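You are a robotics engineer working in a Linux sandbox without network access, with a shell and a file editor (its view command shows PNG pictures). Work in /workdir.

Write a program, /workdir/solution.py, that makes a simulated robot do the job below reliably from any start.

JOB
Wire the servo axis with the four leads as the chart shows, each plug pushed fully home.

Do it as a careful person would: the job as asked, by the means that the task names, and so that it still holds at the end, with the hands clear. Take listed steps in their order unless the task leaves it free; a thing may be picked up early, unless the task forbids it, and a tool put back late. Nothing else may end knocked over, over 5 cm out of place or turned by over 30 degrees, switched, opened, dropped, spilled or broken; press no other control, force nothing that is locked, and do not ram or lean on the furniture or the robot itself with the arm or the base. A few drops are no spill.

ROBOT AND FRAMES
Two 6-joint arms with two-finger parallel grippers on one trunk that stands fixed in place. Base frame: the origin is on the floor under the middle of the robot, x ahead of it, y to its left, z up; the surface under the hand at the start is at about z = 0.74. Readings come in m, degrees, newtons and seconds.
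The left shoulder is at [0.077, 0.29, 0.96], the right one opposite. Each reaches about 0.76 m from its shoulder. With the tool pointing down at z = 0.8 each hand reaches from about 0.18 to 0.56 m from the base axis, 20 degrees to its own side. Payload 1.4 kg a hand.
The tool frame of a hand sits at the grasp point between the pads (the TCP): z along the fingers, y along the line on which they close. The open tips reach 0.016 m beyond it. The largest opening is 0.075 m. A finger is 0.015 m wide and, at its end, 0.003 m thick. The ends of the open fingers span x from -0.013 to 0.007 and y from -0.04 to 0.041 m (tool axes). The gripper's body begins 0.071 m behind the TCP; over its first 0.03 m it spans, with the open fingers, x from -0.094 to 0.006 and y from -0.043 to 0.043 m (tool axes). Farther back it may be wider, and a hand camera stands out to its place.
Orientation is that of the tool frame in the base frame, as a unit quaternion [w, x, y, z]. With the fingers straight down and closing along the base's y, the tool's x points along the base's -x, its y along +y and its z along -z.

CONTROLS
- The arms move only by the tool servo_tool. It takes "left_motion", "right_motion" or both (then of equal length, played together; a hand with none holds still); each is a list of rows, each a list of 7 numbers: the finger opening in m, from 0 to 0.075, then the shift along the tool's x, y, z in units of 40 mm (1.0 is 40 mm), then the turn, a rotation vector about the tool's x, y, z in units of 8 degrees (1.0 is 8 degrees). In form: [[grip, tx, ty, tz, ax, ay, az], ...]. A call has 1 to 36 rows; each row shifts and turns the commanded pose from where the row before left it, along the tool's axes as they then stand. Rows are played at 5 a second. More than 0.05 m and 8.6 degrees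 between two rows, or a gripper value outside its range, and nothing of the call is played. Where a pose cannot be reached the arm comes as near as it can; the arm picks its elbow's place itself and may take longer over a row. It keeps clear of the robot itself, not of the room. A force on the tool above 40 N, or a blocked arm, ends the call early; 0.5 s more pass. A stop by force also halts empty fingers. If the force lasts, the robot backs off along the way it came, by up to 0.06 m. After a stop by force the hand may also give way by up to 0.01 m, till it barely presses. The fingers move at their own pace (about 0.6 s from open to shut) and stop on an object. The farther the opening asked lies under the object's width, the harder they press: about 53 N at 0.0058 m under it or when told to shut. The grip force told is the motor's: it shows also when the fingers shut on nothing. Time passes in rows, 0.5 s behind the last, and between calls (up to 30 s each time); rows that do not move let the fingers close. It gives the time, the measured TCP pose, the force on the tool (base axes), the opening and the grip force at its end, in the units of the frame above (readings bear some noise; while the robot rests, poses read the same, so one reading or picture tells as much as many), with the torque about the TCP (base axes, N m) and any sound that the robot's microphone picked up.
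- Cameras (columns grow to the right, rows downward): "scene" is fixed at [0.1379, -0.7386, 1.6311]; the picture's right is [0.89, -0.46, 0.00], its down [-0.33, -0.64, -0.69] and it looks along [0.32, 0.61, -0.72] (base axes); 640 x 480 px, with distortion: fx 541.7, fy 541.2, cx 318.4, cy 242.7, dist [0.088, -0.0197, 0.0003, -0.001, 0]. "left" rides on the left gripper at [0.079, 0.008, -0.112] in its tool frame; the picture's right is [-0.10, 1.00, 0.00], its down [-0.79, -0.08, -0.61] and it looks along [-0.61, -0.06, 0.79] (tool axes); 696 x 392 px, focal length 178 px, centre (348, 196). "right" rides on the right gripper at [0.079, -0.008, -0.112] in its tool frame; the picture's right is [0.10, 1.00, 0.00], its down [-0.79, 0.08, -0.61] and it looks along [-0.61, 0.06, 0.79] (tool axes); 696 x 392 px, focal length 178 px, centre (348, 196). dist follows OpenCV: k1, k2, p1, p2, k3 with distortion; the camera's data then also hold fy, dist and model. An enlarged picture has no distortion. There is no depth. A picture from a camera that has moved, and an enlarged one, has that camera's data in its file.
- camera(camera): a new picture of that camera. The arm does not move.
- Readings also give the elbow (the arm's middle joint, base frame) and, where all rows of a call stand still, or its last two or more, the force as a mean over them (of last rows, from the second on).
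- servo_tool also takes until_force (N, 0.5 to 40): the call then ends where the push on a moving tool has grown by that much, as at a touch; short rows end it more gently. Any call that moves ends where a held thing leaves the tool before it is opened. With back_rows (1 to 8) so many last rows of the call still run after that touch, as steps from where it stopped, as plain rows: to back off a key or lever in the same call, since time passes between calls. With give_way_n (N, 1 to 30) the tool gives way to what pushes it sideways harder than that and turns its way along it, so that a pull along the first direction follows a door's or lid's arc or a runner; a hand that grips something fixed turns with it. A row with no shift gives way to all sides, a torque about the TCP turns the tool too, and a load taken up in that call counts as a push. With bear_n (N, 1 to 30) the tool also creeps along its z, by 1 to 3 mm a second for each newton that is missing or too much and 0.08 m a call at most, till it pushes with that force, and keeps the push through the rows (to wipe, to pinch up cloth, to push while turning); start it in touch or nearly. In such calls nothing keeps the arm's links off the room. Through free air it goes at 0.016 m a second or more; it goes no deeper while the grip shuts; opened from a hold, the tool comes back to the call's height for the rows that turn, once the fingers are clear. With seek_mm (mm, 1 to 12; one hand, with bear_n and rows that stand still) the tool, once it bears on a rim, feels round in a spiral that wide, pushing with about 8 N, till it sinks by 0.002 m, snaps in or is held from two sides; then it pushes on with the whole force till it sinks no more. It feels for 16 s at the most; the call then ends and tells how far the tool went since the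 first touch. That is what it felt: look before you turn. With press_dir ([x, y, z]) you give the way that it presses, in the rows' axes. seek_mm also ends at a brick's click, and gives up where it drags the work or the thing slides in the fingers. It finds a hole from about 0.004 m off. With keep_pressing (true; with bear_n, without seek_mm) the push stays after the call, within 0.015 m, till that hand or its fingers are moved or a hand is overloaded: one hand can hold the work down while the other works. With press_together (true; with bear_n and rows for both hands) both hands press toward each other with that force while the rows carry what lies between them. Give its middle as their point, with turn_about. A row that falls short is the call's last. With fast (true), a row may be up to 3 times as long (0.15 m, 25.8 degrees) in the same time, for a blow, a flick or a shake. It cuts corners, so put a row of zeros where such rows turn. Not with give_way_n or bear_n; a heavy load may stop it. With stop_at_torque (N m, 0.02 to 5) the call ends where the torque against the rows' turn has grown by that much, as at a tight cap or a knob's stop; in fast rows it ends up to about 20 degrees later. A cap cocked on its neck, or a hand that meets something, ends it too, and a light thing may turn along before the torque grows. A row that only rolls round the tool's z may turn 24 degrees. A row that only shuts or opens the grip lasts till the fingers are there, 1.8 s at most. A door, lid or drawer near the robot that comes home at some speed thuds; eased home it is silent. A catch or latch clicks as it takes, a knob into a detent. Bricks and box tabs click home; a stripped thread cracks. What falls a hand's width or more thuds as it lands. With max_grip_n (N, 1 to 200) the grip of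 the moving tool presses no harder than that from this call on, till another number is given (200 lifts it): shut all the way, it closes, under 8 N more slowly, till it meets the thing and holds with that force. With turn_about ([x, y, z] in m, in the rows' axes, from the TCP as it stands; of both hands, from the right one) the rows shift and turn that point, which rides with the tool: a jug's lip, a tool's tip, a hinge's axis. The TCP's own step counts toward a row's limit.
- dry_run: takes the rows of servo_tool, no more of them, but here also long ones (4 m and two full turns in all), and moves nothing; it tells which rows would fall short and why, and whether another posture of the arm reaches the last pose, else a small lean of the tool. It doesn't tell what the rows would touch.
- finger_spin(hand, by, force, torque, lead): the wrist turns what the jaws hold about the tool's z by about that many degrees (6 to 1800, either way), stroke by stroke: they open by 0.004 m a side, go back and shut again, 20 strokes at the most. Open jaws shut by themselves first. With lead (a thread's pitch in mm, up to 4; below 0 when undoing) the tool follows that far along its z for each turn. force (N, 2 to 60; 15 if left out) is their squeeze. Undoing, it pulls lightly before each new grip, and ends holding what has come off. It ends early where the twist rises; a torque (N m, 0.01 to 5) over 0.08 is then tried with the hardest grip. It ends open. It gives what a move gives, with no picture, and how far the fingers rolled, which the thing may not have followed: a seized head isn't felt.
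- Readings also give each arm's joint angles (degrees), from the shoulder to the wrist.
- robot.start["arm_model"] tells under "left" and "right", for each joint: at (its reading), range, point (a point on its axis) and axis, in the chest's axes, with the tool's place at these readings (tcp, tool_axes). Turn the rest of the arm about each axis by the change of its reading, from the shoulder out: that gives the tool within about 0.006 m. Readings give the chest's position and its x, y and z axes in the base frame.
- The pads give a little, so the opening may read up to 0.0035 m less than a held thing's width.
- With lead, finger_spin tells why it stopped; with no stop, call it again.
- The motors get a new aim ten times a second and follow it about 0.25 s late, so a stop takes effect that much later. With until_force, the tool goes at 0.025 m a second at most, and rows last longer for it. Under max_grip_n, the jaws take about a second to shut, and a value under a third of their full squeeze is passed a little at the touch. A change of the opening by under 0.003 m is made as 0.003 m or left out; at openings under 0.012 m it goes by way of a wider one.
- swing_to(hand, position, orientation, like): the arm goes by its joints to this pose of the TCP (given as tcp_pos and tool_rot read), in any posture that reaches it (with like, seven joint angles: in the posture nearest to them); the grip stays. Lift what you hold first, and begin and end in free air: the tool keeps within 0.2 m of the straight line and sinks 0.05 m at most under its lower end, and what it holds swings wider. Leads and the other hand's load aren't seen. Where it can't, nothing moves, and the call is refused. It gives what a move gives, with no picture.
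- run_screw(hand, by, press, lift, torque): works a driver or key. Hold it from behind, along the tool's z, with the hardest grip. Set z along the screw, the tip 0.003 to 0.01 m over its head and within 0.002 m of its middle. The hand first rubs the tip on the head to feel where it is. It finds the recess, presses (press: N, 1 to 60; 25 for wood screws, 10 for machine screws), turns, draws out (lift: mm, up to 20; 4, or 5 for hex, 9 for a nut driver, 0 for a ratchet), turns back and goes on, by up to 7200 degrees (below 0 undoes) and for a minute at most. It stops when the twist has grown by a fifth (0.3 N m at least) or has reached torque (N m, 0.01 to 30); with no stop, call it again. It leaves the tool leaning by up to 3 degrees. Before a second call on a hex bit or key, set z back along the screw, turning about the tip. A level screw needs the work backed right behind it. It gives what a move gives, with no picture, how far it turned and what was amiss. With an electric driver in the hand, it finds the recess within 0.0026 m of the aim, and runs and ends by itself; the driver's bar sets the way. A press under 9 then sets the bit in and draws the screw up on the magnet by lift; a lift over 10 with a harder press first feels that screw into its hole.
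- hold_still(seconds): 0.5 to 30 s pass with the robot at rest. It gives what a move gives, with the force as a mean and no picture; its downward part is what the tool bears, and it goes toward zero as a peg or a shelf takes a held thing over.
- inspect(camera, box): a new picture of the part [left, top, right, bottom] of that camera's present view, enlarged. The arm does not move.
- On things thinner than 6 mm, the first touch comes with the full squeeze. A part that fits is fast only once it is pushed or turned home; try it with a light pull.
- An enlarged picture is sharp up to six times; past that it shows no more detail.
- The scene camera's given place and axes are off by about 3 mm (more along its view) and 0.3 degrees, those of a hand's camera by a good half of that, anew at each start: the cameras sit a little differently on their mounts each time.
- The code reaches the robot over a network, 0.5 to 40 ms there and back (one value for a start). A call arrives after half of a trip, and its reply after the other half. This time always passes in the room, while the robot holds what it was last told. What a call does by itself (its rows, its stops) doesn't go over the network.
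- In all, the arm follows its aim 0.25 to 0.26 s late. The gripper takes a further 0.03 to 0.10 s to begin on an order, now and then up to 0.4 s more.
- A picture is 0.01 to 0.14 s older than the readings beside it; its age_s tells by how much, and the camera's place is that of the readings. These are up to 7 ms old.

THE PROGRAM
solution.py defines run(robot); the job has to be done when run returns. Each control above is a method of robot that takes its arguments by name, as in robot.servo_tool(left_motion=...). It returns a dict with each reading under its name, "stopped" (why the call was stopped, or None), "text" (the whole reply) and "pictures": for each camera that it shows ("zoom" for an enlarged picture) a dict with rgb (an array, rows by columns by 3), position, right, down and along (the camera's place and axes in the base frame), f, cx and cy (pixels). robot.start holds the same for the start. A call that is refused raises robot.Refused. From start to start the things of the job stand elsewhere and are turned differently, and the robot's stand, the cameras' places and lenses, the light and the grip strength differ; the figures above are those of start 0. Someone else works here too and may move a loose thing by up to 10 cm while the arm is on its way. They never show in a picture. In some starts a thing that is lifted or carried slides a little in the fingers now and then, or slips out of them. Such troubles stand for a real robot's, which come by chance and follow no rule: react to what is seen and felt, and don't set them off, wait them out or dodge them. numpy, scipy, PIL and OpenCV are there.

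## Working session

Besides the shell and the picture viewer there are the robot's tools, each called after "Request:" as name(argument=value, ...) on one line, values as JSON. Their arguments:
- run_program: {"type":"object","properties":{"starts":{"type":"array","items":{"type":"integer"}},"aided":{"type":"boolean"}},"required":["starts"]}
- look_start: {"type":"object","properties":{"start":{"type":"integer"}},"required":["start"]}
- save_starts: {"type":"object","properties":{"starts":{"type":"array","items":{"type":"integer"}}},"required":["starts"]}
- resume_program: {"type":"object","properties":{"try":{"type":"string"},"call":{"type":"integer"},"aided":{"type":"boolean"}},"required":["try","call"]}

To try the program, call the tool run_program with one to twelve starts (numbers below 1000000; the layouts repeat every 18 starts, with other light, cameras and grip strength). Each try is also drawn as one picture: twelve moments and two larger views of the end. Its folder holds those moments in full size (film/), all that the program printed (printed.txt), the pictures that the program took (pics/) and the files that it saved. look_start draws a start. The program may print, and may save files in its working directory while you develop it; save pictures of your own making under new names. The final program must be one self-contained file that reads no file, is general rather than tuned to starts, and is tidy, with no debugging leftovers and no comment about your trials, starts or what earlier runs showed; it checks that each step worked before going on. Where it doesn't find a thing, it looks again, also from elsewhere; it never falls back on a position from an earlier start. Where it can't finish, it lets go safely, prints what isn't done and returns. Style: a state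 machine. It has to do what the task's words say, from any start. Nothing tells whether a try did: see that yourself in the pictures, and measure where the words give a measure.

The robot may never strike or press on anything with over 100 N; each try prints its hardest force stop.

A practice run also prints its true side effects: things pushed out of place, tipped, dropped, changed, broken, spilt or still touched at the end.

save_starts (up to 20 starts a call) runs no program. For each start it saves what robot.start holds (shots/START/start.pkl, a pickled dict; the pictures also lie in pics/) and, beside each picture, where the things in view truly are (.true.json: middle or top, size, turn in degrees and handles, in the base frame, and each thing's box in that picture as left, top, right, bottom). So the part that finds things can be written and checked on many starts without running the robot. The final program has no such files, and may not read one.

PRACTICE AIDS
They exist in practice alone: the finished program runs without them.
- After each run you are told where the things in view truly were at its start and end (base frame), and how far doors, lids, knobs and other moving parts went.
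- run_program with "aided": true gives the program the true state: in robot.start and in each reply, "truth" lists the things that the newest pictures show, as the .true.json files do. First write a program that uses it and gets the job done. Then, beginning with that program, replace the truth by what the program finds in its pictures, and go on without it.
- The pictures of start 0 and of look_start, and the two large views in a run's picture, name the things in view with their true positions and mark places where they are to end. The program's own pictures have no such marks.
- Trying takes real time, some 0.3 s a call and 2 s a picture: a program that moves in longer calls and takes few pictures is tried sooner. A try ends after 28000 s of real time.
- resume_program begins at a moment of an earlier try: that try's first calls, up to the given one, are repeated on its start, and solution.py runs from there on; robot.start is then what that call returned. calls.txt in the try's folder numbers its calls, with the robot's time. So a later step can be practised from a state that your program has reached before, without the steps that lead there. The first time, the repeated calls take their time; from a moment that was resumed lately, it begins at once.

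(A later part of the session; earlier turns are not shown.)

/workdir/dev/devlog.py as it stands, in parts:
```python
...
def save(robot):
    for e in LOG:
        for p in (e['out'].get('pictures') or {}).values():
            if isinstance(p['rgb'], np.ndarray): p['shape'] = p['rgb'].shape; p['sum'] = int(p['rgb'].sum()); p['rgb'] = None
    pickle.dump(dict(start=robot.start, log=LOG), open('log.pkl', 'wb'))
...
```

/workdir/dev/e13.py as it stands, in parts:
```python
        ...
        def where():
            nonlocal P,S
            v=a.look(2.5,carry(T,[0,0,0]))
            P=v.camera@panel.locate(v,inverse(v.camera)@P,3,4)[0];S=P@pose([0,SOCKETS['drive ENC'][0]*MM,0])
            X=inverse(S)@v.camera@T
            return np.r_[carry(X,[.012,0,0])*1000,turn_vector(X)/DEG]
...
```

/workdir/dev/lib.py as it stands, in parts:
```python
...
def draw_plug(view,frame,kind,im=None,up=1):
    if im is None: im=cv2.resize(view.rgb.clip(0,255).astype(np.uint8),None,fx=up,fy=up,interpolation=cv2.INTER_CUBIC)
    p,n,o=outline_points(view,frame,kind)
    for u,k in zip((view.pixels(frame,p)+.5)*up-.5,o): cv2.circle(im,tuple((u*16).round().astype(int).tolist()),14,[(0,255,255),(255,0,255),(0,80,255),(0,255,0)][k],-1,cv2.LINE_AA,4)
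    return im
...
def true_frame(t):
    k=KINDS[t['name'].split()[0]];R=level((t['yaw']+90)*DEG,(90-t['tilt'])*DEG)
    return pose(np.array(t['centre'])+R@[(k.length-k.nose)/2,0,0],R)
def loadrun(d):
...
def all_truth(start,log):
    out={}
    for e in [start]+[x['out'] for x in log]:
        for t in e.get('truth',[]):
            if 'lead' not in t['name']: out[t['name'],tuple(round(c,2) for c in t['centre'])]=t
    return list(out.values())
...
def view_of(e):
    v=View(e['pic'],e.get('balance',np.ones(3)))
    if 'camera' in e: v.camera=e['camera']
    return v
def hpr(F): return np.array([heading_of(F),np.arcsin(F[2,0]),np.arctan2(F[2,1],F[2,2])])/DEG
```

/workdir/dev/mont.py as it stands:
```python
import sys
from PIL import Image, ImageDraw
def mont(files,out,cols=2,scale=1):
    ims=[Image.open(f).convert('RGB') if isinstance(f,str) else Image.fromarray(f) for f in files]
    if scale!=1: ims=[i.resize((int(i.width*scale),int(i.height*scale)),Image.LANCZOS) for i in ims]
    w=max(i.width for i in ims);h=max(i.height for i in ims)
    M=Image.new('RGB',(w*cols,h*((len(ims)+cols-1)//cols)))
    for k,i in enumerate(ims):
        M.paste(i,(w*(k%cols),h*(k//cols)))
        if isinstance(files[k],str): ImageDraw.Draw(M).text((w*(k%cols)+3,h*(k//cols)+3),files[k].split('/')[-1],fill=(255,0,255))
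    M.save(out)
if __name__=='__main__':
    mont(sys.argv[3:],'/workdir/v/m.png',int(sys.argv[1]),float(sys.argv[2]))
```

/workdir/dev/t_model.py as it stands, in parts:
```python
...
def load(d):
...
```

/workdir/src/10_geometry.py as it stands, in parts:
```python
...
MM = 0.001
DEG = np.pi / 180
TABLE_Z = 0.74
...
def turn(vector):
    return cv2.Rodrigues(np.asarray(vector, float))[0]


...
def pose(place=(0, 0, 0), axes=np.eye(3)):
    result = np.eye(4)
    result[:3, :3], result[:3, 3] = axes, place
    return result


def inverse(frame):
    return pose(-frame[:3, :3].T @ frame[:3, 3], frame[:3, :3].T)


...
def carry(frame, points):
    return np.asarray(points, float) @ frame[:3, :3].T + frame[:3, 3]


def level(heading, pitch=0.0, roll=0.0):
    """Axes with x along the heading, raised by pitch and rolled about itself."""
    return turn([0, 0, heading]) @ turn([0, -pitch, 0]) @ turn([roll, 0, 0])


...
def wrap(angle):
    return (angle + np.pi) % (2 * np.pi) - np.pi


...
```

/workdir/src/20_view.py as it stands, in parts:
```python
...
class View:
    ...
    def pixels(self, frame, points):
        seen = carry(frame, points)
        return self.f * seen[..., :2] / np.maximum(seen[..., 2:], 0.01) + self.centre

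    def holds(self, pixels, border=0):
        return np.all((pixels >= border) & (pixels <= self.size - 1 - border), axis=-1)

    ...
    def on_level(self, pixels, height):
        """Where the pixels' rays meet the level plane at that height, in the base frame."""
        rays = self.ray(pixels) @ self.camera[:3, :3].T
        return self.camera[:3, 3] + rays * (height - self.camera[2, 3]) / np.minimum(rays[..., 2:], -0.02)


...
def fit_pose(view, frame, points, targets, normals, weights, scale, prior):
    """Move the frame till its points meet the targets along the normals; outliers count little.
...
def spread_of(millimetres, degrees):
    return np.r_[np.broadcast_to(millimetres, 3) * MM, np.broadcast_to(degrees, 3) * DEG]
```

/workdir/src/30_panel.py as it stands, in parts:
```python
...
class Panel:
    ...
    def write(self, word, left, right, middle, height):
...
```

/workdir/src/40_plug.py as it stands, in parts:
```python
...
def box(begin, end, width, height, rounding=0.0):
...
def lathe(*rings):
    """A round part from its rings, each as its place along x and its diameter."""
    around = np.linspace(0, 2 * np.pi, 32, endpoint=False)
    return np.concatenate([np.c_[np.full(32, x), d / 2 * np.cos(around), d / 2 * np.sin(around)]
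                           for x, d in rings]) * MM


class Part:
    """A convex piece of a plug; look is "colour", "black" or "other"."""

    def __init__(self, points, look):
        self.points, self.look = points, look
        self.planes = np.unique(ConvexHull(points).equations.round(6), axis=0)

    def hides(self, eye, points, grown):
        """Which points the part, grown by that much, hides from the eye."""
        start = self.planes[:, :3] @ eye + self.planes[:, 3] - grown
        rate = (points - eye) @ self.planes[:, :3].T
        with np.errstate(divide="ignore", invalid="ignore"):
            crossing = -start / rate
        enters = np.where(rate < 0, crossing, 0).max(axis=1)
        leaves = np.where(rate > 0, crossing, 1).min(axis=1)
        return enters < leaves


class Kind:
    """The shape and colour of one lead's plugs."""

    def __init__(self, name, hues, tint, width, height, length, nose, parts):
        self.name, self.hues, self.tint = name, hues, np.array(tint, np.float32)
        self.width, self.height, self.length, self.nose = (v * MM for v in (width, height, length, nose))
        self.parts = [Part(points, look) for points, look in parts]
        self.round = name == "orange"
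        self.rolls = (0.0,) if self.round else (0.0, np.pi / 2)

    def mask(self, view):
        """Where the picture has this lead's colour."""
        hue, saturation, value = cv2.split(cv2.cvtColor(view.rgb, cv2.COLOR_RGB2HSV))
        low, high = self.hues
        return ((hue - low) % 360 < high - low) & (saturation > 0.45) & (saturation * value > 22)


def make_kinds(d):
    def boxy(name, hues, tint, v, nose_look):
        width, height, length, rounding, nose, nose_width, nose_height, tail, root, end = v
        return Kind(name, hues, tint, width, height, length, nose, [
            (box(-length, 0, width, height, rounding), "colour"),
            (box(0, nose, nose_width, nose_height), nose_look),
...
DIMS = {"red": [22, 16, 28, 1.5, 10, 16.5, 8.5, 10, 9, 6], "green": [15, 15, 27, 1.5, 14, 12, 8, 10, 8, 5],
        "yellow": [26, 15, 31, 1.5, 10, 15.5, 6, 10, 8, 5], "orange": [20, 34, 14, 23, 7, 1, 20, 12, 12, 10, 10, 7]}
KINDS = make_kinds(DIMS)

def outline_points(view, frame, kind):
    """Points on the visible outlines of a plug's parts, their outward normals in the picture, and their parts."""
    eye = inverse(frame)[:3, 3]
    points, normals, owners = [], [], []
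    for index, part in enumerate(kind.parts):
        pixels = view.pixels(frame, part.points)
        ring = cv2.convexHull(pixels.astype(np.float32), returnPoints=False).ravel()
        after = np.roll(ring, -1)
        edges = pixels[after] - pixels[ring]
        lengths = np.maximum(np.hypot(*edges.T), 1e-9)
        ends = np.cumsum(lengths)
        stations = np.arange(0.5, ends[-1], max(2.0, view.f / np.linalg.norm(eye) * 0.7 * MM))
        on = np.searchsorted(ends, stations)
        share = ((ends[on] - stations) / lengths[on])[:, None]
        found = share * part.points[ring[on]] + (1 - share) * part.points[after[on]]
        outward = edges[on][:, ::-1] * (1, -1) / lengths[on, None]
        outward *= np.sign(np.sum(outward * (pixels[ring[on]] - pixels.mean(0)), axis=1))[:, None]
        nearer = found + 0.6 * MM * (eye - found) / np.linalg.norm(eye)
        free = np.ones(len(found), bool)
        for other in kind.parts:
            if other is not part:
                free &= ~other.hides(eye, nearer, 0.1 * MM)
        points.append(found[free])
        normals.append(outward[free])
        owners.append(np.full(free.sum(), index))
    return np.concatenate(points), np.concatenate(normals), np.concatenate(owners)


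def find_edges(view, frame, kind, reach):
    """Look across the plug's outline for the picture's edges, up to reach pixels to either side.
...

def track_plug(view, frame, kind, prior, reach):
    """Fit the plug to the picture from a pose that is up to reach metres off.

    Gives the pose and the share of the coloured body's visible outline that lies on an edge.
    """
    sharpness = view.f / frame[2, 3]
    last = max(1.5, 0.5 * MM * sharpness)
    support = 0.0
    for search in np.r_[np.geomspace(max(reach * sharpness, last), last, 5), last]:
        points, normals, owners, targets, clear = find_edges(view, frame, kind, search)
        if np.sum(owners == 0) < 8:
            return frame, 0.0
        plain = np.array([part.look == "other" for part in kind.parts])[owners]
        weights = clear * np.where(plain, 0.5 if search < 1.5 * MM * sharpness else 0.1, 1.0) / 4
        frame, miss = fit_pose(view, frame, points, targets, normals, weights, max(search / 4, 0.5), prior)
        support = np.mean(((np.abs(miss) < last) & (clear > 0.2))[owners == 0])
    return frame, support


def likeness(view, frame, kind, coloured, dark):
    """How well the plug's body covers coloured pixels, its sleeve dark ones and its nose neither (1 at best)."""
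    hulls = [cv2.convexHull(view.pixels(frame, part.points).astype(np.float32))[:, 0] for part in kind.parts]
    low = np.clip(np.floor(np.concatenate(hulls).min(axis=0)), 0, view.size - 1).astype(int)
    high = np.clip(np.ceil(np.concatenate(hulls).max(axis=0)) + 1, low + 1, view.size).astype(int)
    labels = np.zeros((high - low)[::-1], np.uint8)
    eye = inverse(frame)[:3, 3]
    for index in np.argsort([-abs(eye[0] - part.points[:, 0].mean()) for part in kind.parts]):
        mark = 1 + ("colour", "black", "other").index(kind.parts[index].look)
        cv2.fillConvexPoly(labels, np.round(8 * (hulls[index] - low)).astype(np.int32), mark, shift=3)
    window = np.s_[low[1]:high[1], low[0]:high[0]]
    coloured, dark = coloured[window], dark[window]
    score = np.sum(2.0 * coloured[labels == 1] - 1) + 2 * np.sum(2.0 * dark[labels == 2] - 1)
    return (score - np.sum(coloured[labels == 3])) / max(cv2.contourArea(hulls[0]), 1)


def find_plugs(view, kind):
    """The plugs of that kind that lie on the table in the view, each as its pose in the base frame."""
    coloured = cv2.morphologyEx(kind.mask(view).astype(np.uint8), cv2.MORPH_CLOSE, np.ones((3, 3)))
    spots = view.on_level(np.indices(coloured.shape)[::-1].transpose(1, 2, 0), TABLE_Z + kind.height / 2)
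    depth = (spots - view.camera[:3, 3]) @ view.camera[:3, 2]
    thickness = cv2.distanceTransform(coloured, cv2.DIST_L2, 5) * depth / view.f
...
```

View /workdir/v/b.png

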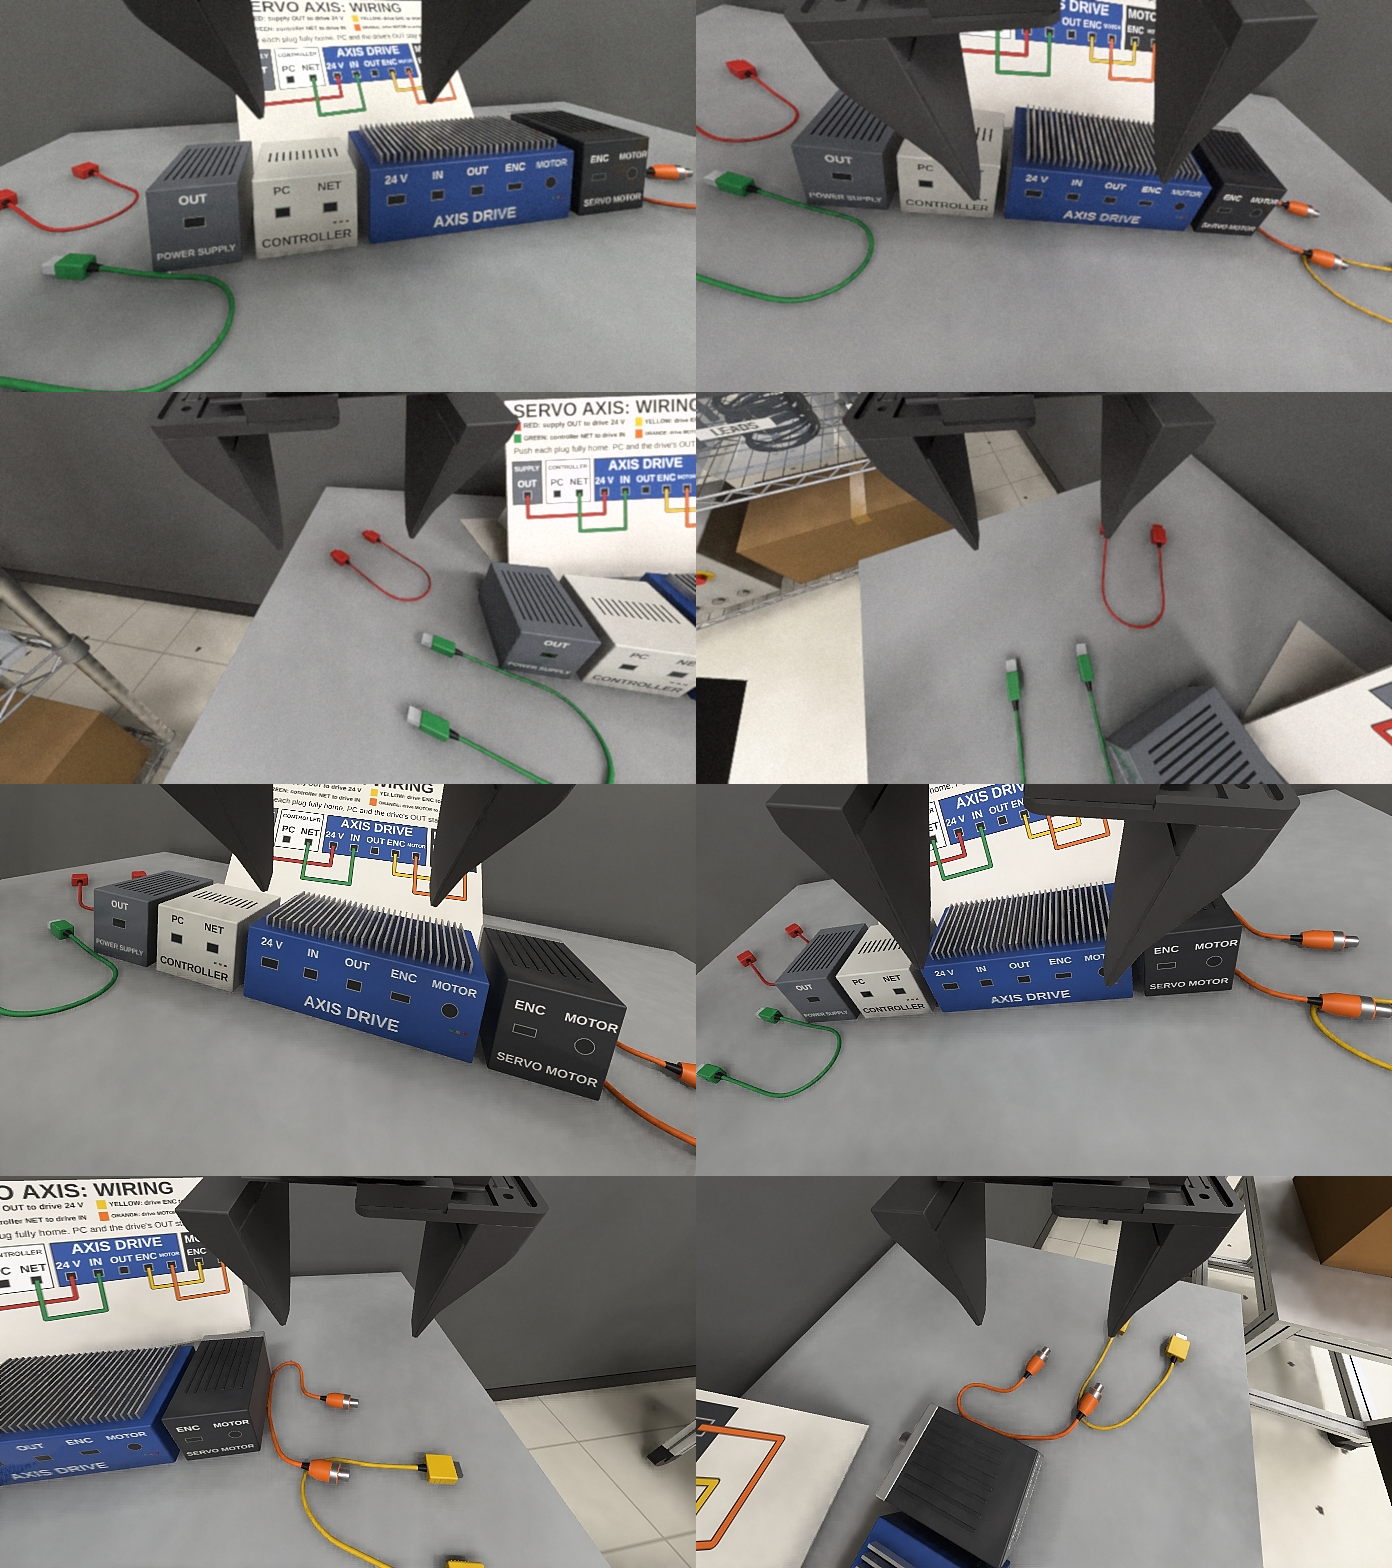

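View /workdir/v/a.png

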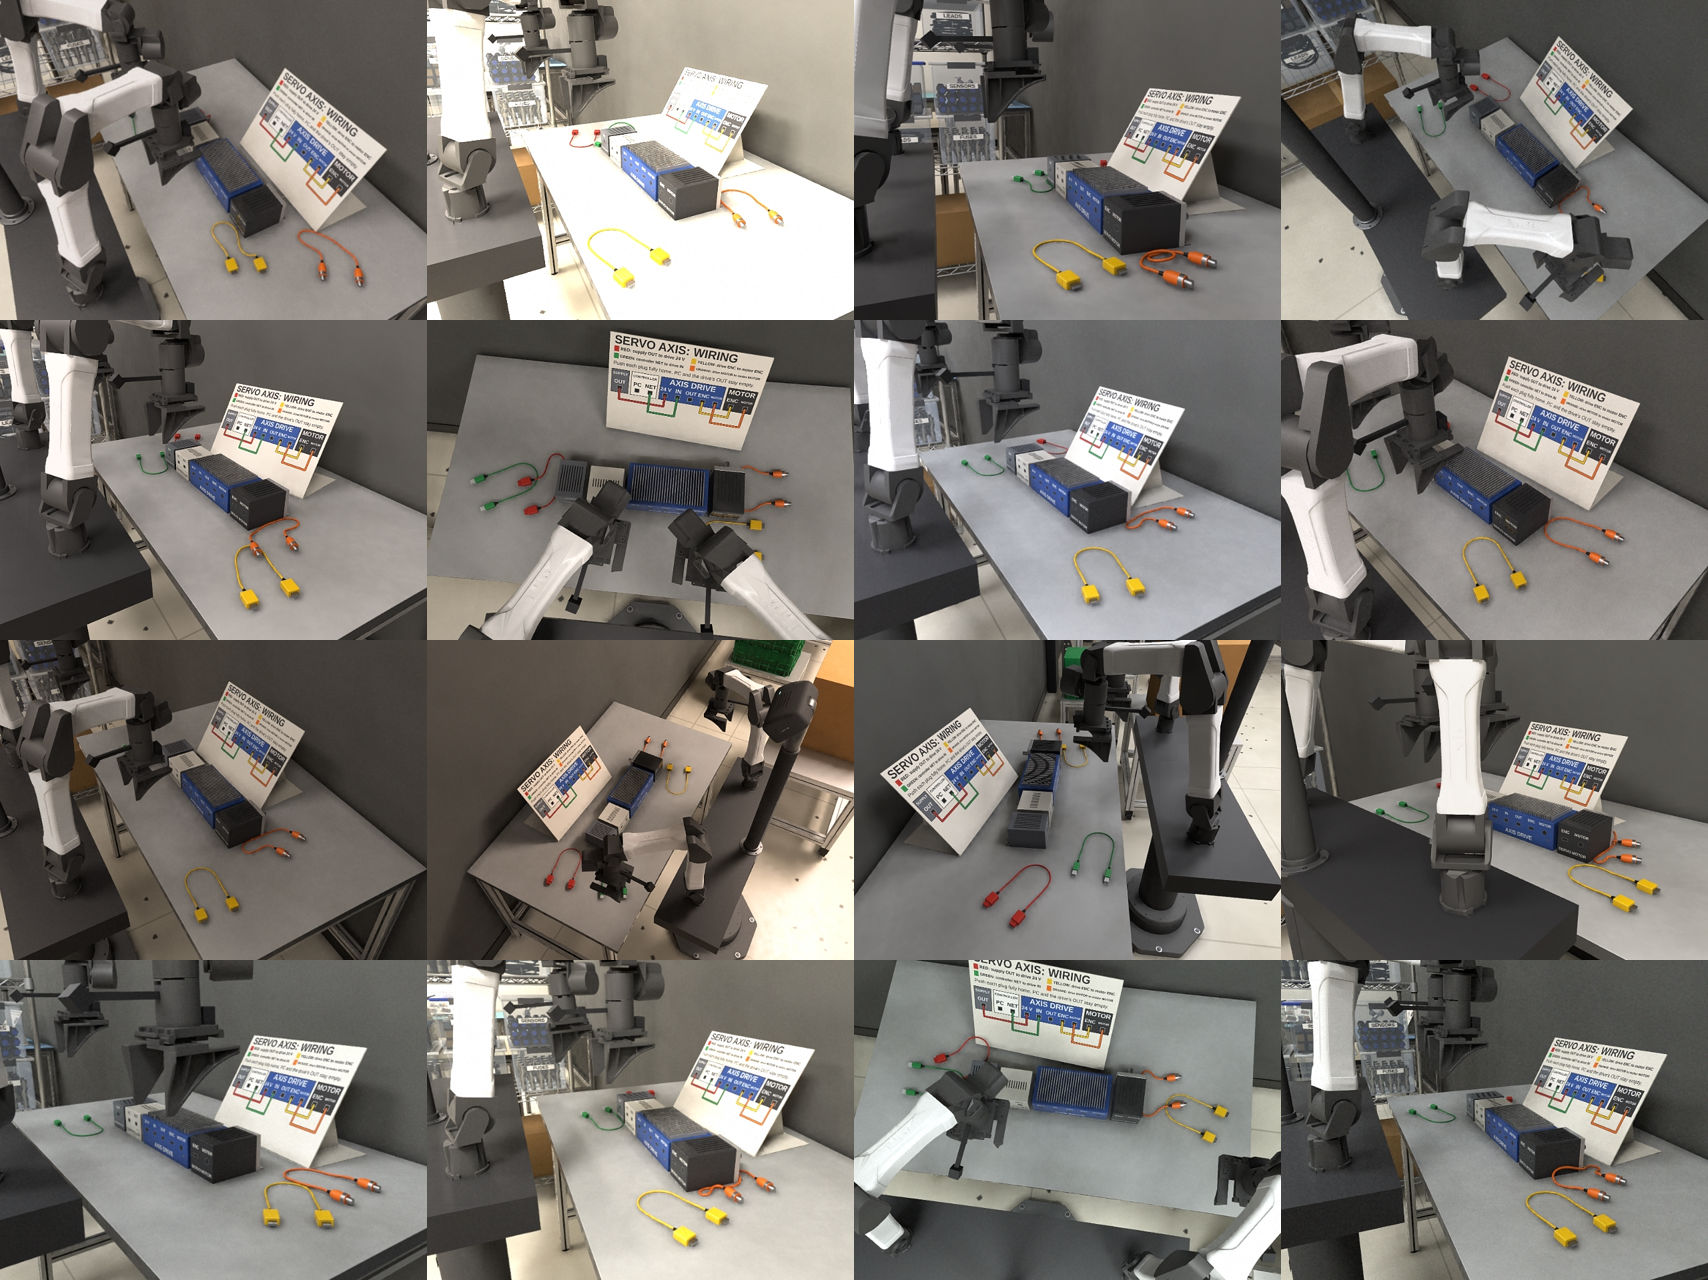

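```bash
cd /workdir && cat > /tmp/t.py <<'E'
exec(open('/workdir/dev/lib.py').read())
def rays(p,u):
    R=np.c_[p['right'],p['down'],p['along']]
    n=cv2.undistortPoints(np.array(u,float).reshape(-1,1,2),np.array([[p['f'],0,p['cx']-.5],[0,p['fy'],p['cy']-.5],[0,0,1]]),np.array(p['dist']))[:,0]
    return np.c_[n,np.ones(len(n))]@R.T
s=pickle.load(open('shots/0/start.pkl','rb'));p=s['pictures']['scene']
r=rays(p,np.array([(853,205),(1158,447),(947,692),(720,428)])/2-.5)
for v,z in zip(r,(1.005,1.005,.74,.74)): print((p['position']+v*(z-p['position'][2])/v[2]-[.761,-.155,.74])*1000)
ims=[]
for i,c,yaw in ((0,[.761,-.155],-90),(7,[.784,-.123],-86),(14,[.748,.036],-95),(4,[.76,-.012],-77)):
    s=pickle.load(open(f'shots/{i}/start.pkl','rb'));p=s['pictures']['scene'];R=np.c_[p['right'],p['down'],p['along']]
    C=pose([*c,.74],level((yaw+90)*DEG))@pose([-.095,0,0],turn([0,28*DEG,0]))
    ys,zs=np.meshgrid(np.arange(.22,-.22,-.0005),np.arange(.31,-.01,-.0005))
    P=carry(C,np.stack([0*ys,ys,zs],-1).reshape(-1,3))
    u=cv2.projectPoints((P-p['position'])@R,np.zeros(3),np.zeros(3),np.array([[p['f'],0,p['cx']-.5],[0,p['fy'],p['cy']-.5],[0,0,1]]),np.array(p['dist']))[0].reshape(*ys.shape,2).astype('f')
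    im=cv2.remap(p['rgb'],u[...,0],u[...,1],cv2.INTER_CUBIC);ims.append(im)
    h,sa,v=cv2.split(cv2.cvtColor(im.astype('f'),cv2.COLOR_RGB2HSV));m=((abs(h-222)<25)&(sa>.35)).astype('uint8')
    n,lab,st,_=cv2.connectedComponentsWithStats(m);b=st[1+np.argmax(st[1:,4])];print(220-b[0]/2,220-(b[0]+b[2])/2,310-b[1]/2,310-(b[1]+b[3])/2)
Image.fromarray(np.vstack([np.hstack(ims[:2]),np.hstack(ims[2:])])).resize((880,640)).save('v/a.png')
E
python3 /tmp/t.py
```

```text
[ 40.12 200.86 265.  ]
[  46.93 -211.54  265.  ]
[ -94.78 -208.83    0.  ]
[-99.76 207.34   0.  ]
58.5 -117.0 198.5 128.0
61.0 -116.0 202.0 130.5
56.0 -120.5 205.5 131.5
55.5 -121.5 199.5 128.5
```

View /workdir/v/a.png

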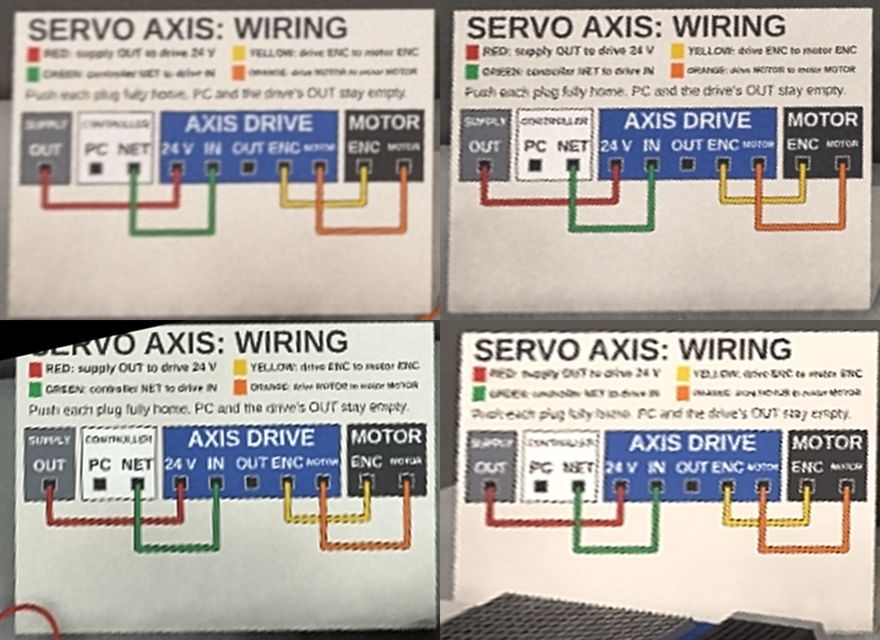

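```bash
cd /workdir && cat > dev/t_dims.py <<'E'
exec(open('/workdir/dev/lib.py').read())
name=sys.argv[1]
data=[]
for d in sorted(glob.glob('runs/017_*')):
    s,log=loadrun(d)
    for e in log:
        if 'pic' in e and e['notes'].get('tag')=='plug' and name in e['notes']['plug']['name']:
            v=view_of(e);t=true_frame(e['notes']['plug'])
            fs=[f for f in find_plugs(v,KINDS[name]) if np.linalg.norm(f[0][:3,3]-t[:3,3])<.04]
            if fs: data.append([v,inverse(v.camera)@fs[0][0]])
dims=np.array(DIMS[name],float)
free=[2,3,4,5,6,7,8,9] if name!='orange' else [1,2,3,4,5,6,7,8,9,10,11]
def sd(v,F,part,u):
    h=cv2.convexHull(v.pixels(F,part.points).astype('f'))[:,0].astype(float);e=np.roll(h,-1,0)-h;n=e[:,::-1]*(1,-1)/np.maximum(np.hypot(*e.T),1e-9)[:,None]
    n*=np.sign(np.sum(n*(h-h.mean(0)),1))[:,None]
    return (u@n.T-np.sum(n*h,1)).max(1)
for it in range(4):
    k=make_kinds({name:dims})[name];E=[]
    for x in data:
        x[1],sup=track_plug(x[0],x[1],k,(x[1],spread_of(8,10)),2*MM)
        p,n,o,u,c=find_edges(x[0],x[1],k,10 if it<2 else 5);E.append((o[c>.3],u[c>.3]))
    def res(z):
        d=dims.copy();d[free]+=z[:len(free)];k=make_kinds({name:d})[name];out=[z[:len(free)]*.5]
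        for (v,F),(o,u),q in zip(data,E,z[len(free):].reshape(-1,6)):
            G=F@pose(q[:3]*MM,turn(q[3:]*DEG));out.append(q*.2)
            for i,part in enumerate(k.parts):
                if (o==i).any(): out.append(sd(v,G,part,u[o==i]))
        return np.concatenate(out)
    r=least_squares(res,np.zeros(len(free)+6*len(data)),loss='cauchy',f_scale=.7,max_nfev=8,diff_step=None,jac=lambda z:(lambda r0:np.array([(res(z+.03*e)-r0)/.03 for e in np.eye(len(z))]).T)(res(z)))
    dims[free]+=r.x[:len(free)]
    for x,q in zip(data,r.x[len(free):].reshape(-1,6)): x[1]=x[1]@pose(q[:3]*MM,turn(q[3:]*DEG))
print(name,len(data),dims,np.median(abs(r.fun)))
k=make_kinds({name:dims})[name]
ims=[]
for v,F in data[:5]:
    im=draw_plug(v,F,k);c=v.pixels(F,[-.015,0,0]).astype(int);ims.append(cv2.getRectSubPix(im,(330,330),tuple(map(float,c))))
Image.fromarray(np.hstack(ims+[0*ims[0]]*(5-len(ims)))).save(f'v/d_{name}.png')
E
export OMP_NUM_THREADS=1; time ( (python3 dev/t_dims.py red; python3 dev/t_dims.py yellow) & (python3 dev/t_dims.py green;python3 dev/t_dims.py orange); wait)
python3 - <<'E'
exec(open('/workdir/dev/lib.py').read())
ims=[np.array(Image.open(f'v/d_{n}.png')) for n in('red','green','yellow','orange')]
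s=pickle.load(open(f'shots/5/start.pkl','rb'));p=s['pictures']['scene']
R=np.c_[p['right'],p['down'],p['along']]
ys,xs=np.meshgrid(np.arange(.4125,-.4125,-.0005)[:1650],np.arange(.64,.44,-.0005))
P=np.stack([xs,ys,0*xs+.82],-1).reshape(-1,3)
u=cv2.projectPoints((P-p['position'])@R,np.zeros(3),np.zeros(3),np.array([[p['f'],0,p['cx']-.5],[0,p['fy'],p['cy']-.5],[0,0,1]]),np.array(p['dist']))[0].reshape(*xs.shape,2).astype('f')
im=cv2.remap(p['rgb'],u[...,0],u[...,1],cv2.INTER_CUBIC);im=(255*(im/255.)**.6).astype(np.uint8)
Image.fromarray(np.vstack(ims+[im])).save('v/a.png')
E
```

```text
red 6 [22.   16.   28.04  2.03  9.01 15.64  8.51 10.65  8.12  5.4 ] 0.24719725459641495
green 7 [15.   15.   28.07  1.93 12.54 11.95  8.34 10.15  8.32  5.65] 0.21886705999918377
orange 4 [20.   33.43 14.07 23.39  8.35  1.   20.21 11.95 11.62 20.99  8.03  4.03] 0.30948979677583566
yellow 11 [26.   15.   32.25  1.97  8.24 15.09  5.84 17.59  8.17  3.62] 0.2562012414376227
real	0m13.368s
user	0m22.423s
sys	0m0.396s
```

View /workdir/v/a.png

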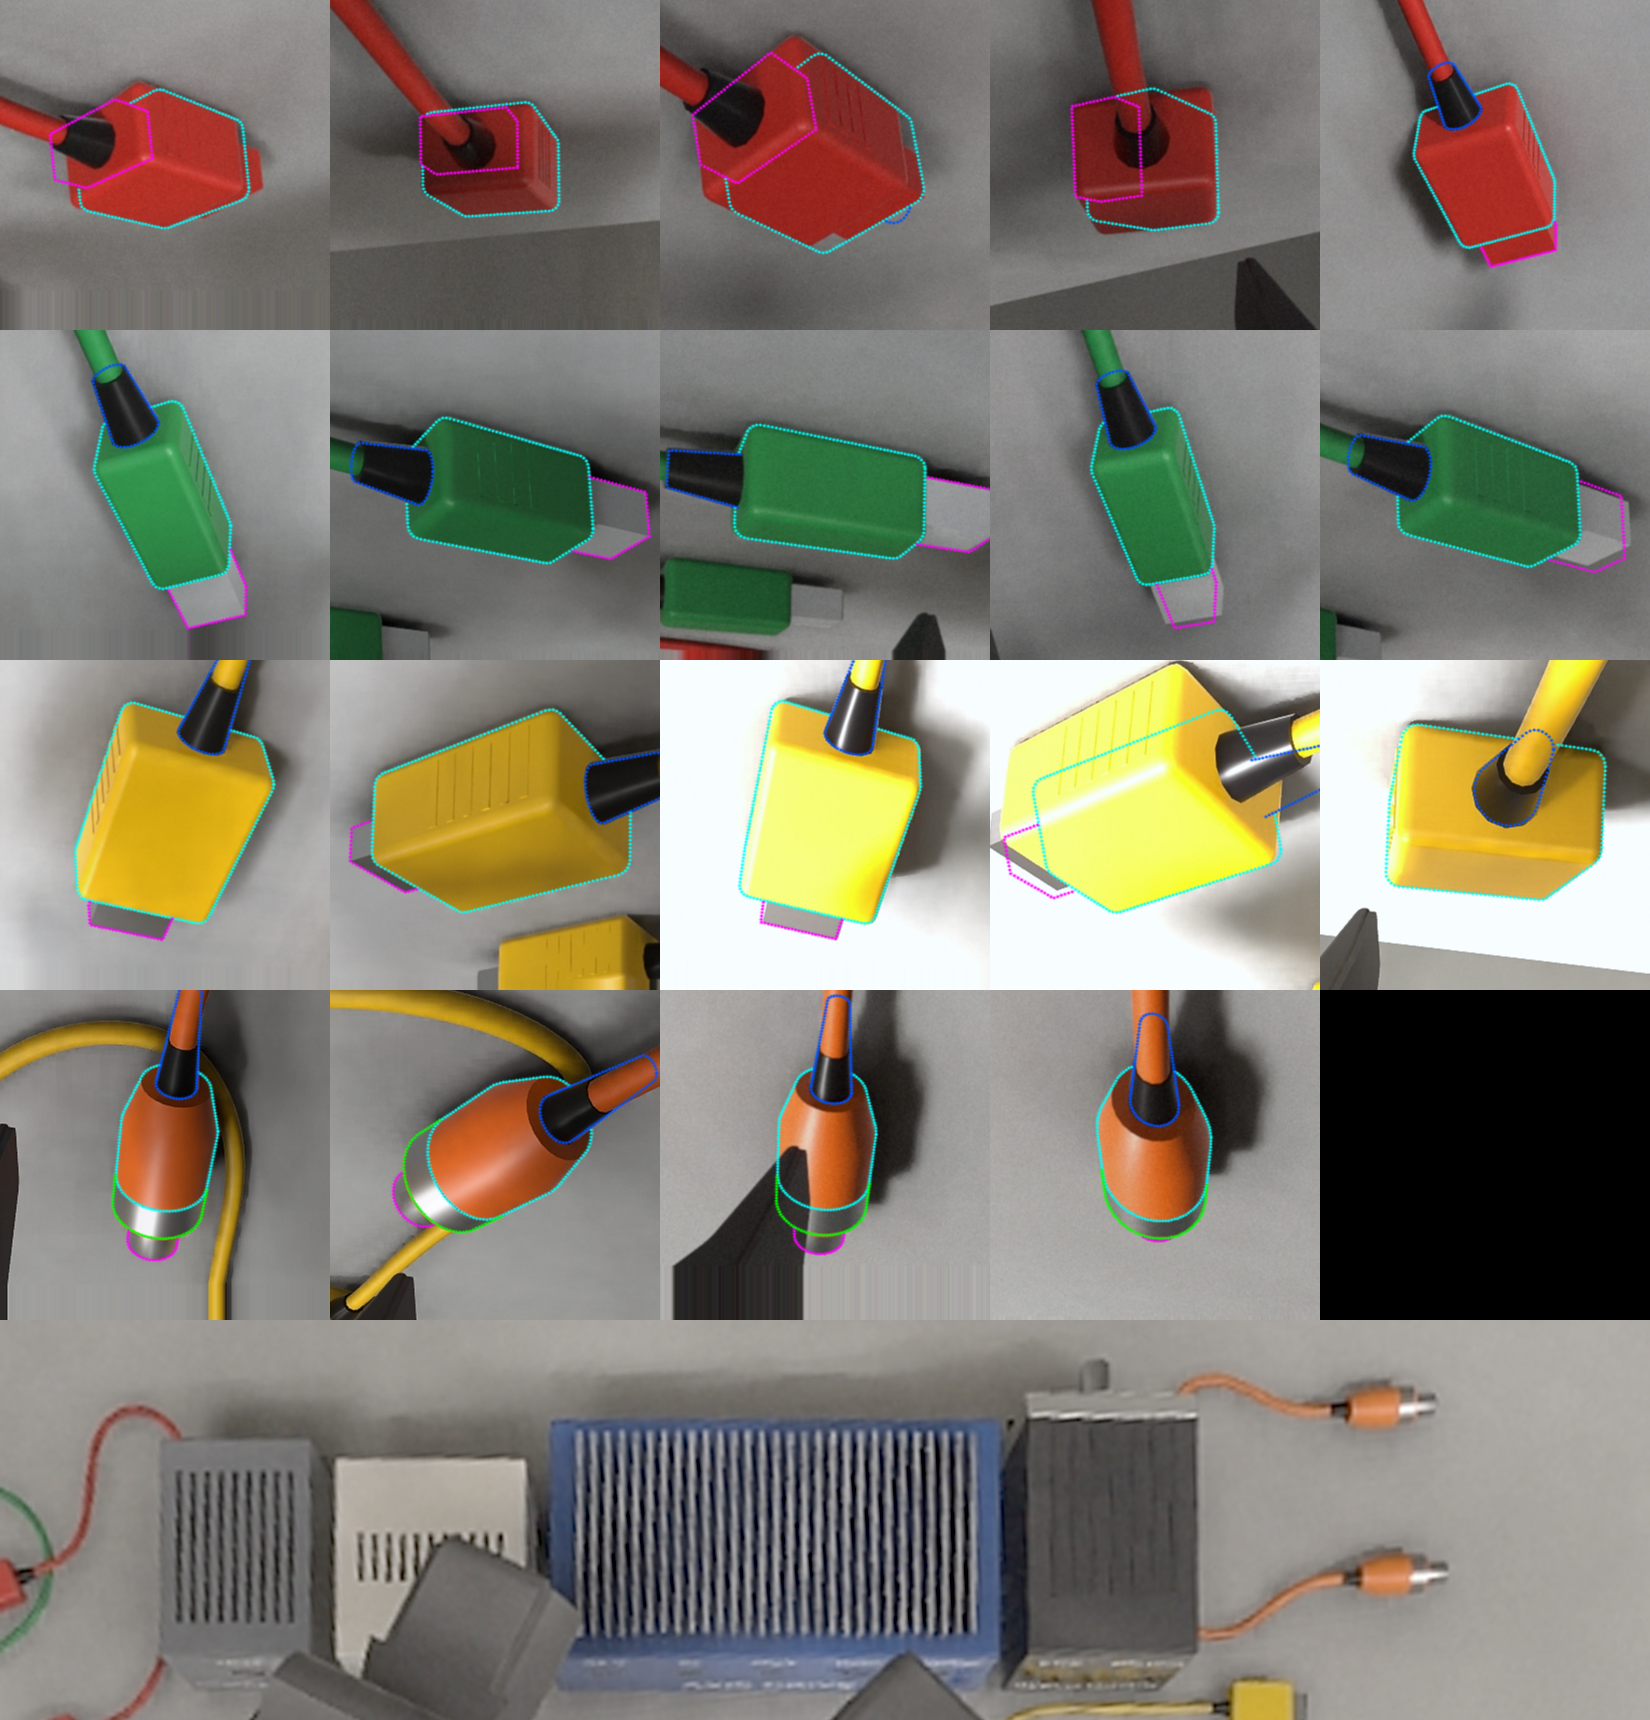

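```bash
cd /workdir && python3 - <<'E'
s=open('src/40_plug.py').read()
a=s.index('class Part:');b=s.index('def outline_points')
s=s[:a]+'''class Part:
    """A convex piece of a plug; look is "colour", "black" or "plain"."""

    def __init__(self, points, look):
        self.points, self.look = points, look
        self.planes = np.unique(ConvexHull(points).equations.round(6), axis=0)

    def hides(self, eye, points, grown):
        """Which points the part, grown by that much, hides from the eye."""
        start = self.planes[:, :3] @ eye + self.planes[:, 3] - grown
        rate = (points - eye) @ self.planes[:, :3].T
        with np.errstate(divide="ignore", invalid="ignore"):
            crossing = -start / rate
        enters = np.where(rate < 0, crossing, 0).max(axis=1)
        leaves = np.where(rate > 0, crossing, 1).min(axis=1)
        return enters < leaves


class Kind:
    """The shape and colour of one lead's plugs."""

    def __init__(self, name, hues, tint, body, nose, *trim, is_round=False):
        self.name, self.hues, self.tint, self.is_round = name, hues, np.array(tint, np.float32), is_round
        self.width, self.height = np.ptp(body.points[:, 1:], axis=0)
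        self.length, self.nose = -body.points[:, 0].min(), nose.points[:, 0].max()
        self.middle = np.array([-self.length / 2, 0, 0])
        rear = -self.length / MM
        self.parts = [body, nose, Part(lathe((rear, 8.2), (rear - 10.2, 5.6)), "black"), *trim]
        self.cable = Part(lathe((rear - 10.2, 4), (rear - 22, 4)), "colour")

    def mask(self, view):
        """Where the picture has this lead's colour."""
        hue, saturation, value = cv2.split(cv2.cvtColor(view.rgb, cv2.COLOR_RGB2HSV))
        low, high = self.hues
        coloured = ((hue - low) % 360 < high - low) & (saturation > 0.45) & (saturation * value > 22)
        return cv2.morphologyEx(coloured.astype(np.uint8), cv2.MORPH_CLOSE, np.ones((3, 3)))


KINDS = {kind.name: kind for kind in (
    Kind("red", (-20, 11), (1, -0.5, -0.5),
         Part(box(-28, 0, 22, 16, 2), "colour"), Part(box(0, 9.5, 16, 8.3), "colour")),
    Kind("green", (100, 165), (-0.6, 1, -0.4),
         Part(box(-28, 0, 15, 15, 2), "colour"), Part(box(0, 12.5, 12, 8.2), "plain")),
    Kind("yellow", (39, 68), (0.5, 0.5, -1),
         Part(box(-32, 0, 26, 15, 2), "colour"), Part(box(0, 8.5, 15, 5.7), "plain")),
    Kind("orange", (12, 38), (1, -0.2, -0.8),
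         Part(lathe((-34, 14), (-23.8, 20), (-8.8, 20)), "colour"), Part(lathe((0, 11.8), (11.5, 11.8)), "plain"),
         Part(lathe((-8.8, 20.2), (-0.4, 20.2)), "plain"), is_round=True),
)}


'''+s[b:]
s=s.replace('part.look == "other"','part.look == "plain"')
a=s.index('def track_plug')
s=s[:a]+'''def track_plug(view, frame, kind, prior, reach):
    """Fit the plug to the picture from a pose that is up to reach metres off.

    Gives the pose, and for the body and the nose the share of its visible outline that lies on an edge.
    """
    sharpness = view.f / frame[2, 3]
    last = max(1.5, 0.5 * MM * sharpness)
    for search in np.r_[np.geomspace(max(reach * sharpness, last), last, 5), last]:
        points, normals, owners, targets, clear = find_edges(view, frame, kind, search)
        if np.sum(owners == 0) < 8:
            return frame, 0.0, 0.0
        plain = np.array([part.look == "plain" for part in kind.parts])[owners]
        weights = clear * np.where(plain, 0.5 if search < 1.5 * MM * sharpness else 0.1, 1.0) / 4
        frame, miss = fit_pose(view, frame, points, targets, normals, weights, max(search / 4, 0.5), prior)
    borne = np.clip(3 * clear, 0, 1) * (np.abs(miss) < last)
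    return frame, borne[owners == 0].mean(), (borne[owners == 1].sum() + 4) / (np.sum(owners == 1) + 8)


class Blob:
    """A patch of a lead's colour that is thick enough to be a plug, and the fitting of a plug to it."""

    def __init__(self, view, kind, coloured, core):
        self.view, self.kind = view, kind
        self.pixel = np.argwhere(core).mean(axis=0)[::-1]
        radius = cv2.distanceTransform(coloured, cv2.DIST_L2, 5)[core].max()
        self.area = np.sum(coloured[cv2.distanceTransform(np.uint8(~core), cv2.DIST_L2, 5) < 0.7 * radius])
        brightness = view.rgb.max(axis=2)
        dark = brightness < 0.4 * np.percentile(brightness[core], 70)
        own = (coloured > 0) & ~dark
        self.gains = {"colour": 2.0 * own - 1 - dark, "black": 2.0 * dark - 1 - own, "plain": -1.0 * own}

    def likeness(self, frame):
        """How well the plug's parts and its cable cover pixels of their own look; about 1 at best."""
        view, parts = self.view, self.kind.parts + [self.kind.cable]
        hulls = [cv2.convexHull(view.pixels(frame, part.points).astype(np.float32))[:, 0] for part in parts]
        low = np.clip(np.floor(np.concatenate(hulls).min(axis=0)), 0, view.size - 1).astype(int)
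        high = np.clip(np.ceil(np.concatenate(hulls).max(axis=0)) + 1, low + 1, view.size).astype(int)
        labels = np.full((high - low)[::-1], 255, np.uint8)
        eye = inverse(frame)[:3, 3]
        for index in np.argsort([-abs(eye[0] - part.points[:, 0].mean()) for part in parts]):
            cv2.fillConvexPoly(labels, np.round(8 * (hulls[index] - low)).astype(np.int32), int(index), shift=3)
        window = np.s_[low[1]:high[1], low[0]:high[0]]
        return sum(self.gains[part.look][window][labels == index].sum() * (1 if index < 2 else 1.5)
                   for index, part in enumerate(parts)) / self.area

    def guess(self, axes, distance):
        """The plug's pose in the view if it has these axes there and is that far from the camera."""
        ray = self.view.ray(self.pixel)
        return pose(ray * distance / np.linalg.norm(ray), axes) @ pose(-self.kind.middle)

    def fit(self, guesses, spread, tries=3):
        """The best of the fits from the likeliest guesses, as its score, pose in the view and support."""
        fits = []
        for guess in sorted(guesses, key=self.likeness, reverse=True)[:tries]:
            frame, body, nose = track_plug(self.view, guess, self.kind, (guess, spread), 5 * MM)
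            fits.append((self.likeness(frame) + body + 0.4 * nose, frame, body))
        return max(fits, key=lambda fit: fit[0])


def find_blobs(view, kind, depth):
    """The blobs of that kind's colour, given about how far along the view's axis each pixel's plug would be."""
    coloured = kind.mask(view)
    thickness = cv2.distanceTransform(coloured, cv2.DIST_L2, 5) * depth / view.f
    count, labels = cv2.connectedComponents((thickness > 0.31 * kind.height).astype(np.uint8))
    return [Blob(view, kind, coloured, labels == label) for label in range(1, count)
            if 0.35 * kind.height < thickness[labels == label].max() < 25 * MM]


def blobs_on_table(view, kind):
    """The blobs that may be plugs on the table, each with its place in the base frame."""
    spots = view.on_level(np.indices(view.grey.shape)[::-1].transpose(1, 2, 0), TABLE_Z + kind.height / 2)
    on_table = (np.abs(spots[..., 0] - 0.52) < 0.34) & (np.abs(spots[..., 1]) < 0.8)
    blobs = find_blobs(view, kind, (spots - view.camera[:3, 3]) @ view.camera[:3, 2] * on_table)
    return [(blob, view.on_level(blob.pixel, TABLE_Z + kind.height / 2)) for blob in blobs]


def lying_plug(blob, place):
    """The pose in the base frame of the plug that makes the blob, or None if none fits.

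    Most plugs lie flat; other attitudes have to fit the picture clearly better.
    """
    camera, kind = blob.view.camera, blob.kind
    distance = np.linalg.norm(place - camera[:3, 3])
    flat, on_side = [(0, 0)], [(0, 90)]
    askew = [(pitch, roll) for pitch in (-25, 0, 25) for roll in ((0,) if kind.is_round else (0, 35, 90, -35))]
    best = (1.5, None, 0.0)
    for attitudes, handicap in ((flat, 0.0), (on_side, 0.06), (askew, 0.12)):
        if (attitudes is on_side and kind.is_round) or (attitudes is askew and best[2] > 0.9):
            continue
        guesses = [blob.guess(camera[:3, :3].T @ level(heading * DEG, pitch * DEG, roll * DEG), distance)
                   for heading in range(0, 360, 15) for pitch, roll in attitudes]
        score, frame, support = blob.fit(guesses, spread_of(8, 10))
        if score - handicap > best[0]:
            best = (score - handicap, frame, support)
    return None if best[1] is None else camera @ best[1]
'''
open('src/40_plug.py','w').write(s)
E
cat > dev/t_find.py <<'E'
exec(open('/workdir/dev/lib.py').read())
bad=[];n=0;tt=0;errs=[]
for d in sys.argv[1:]:
    s,log=loadrun(d);truth=all_truth(s,log)
    for e in log:
        if 'pic' in e and e['notes'].get('tag') in('over','plug'):
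            v=view_of(e);t0=time.time()
            for k in KINDS.values():
                for b,place in blobs_on_table(v,k):
                    t=min((t for t in truth if t['name']==k.name+' plug'),key=lambda t:np.linalg.norm(place-t['centre']))
                    real=np.linalg.norm(place-t['centre'])<.06
                    if not v.holds(b.pixel,.015*v.f/carry(inverse(v.camera),place)[2]): continue
                    F=lying_plug(b,place);n+=1
                    if F is None:
                        if real: bad.append((v,b,None));print(d[5:],e['notes']['tag'],k.name,'none')
                        continue
                    a=hpr(F);a[0]=wrap((a[0]-t['yaw']-90)*DEG)/DEG
                    if not real or abs(a[0])>15 or (not k.is_round and abs(a[2])>25):
                        bad.append((v,b,F));print(d[5:],e['notes']['tag'],k.name,real,a.round())
            tt+=time.time()-t0
print(n,len(bad),tt/n)
ims=[]
for v,b,F in bad[:24]:
    r=int(np.sqrt(b.area)*1.6)+5;up=max(1,round(130/r))
    im=draw_plug(v,inverse(v.camera)@F,b.kind,up=up) if F is not None else cv2.resize(v.rgb.clip(0,255).astype(np.uint8),None,fx=up,fy=up)
    ims.append(cv2.resize(cv2.getRectSubPix(im,(2*r*up,2*r*up),tuple(map(float,b.pixel*up))),(260,260)))
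ims+=[0*ims[0]]*(-len(ims)%6)
Image.fromarray(np.vstack([np.hstack(ims[i:i+6]) for i in range(0,len(ims),6)])).save('v/a.png')
E
export OMP_NUM_THREADS=1; time python3 dev/t_find.py runs/017_*
```

```text
017_start0 over red none
017_start0 over orange none
017_start0 over orange none
017_start0 over orange none
017_start13 over red True [12. 10. 80.]
017_start13 over red True [54. 28.  1.]
017_start13 over red True [147.  23. -39.]
017_start13 plug red True [11.  8. 89.]
017_start4 over red True [-179.    3.   96.]
017_start4 over red True [141.  17. -34.]
017_start4 over red True [-177.    2.   91.]
017_start4 plug yellow none
017_start9 over red True [ 2.  6. 99.]
017_start9 over red True [140.  22. -38.]
017_start9 plug red True [177.   1.   1.]
86 15 0.14323345450467842
real	0m13.891s
user	0m13.338s
sys	0m0.537s
```

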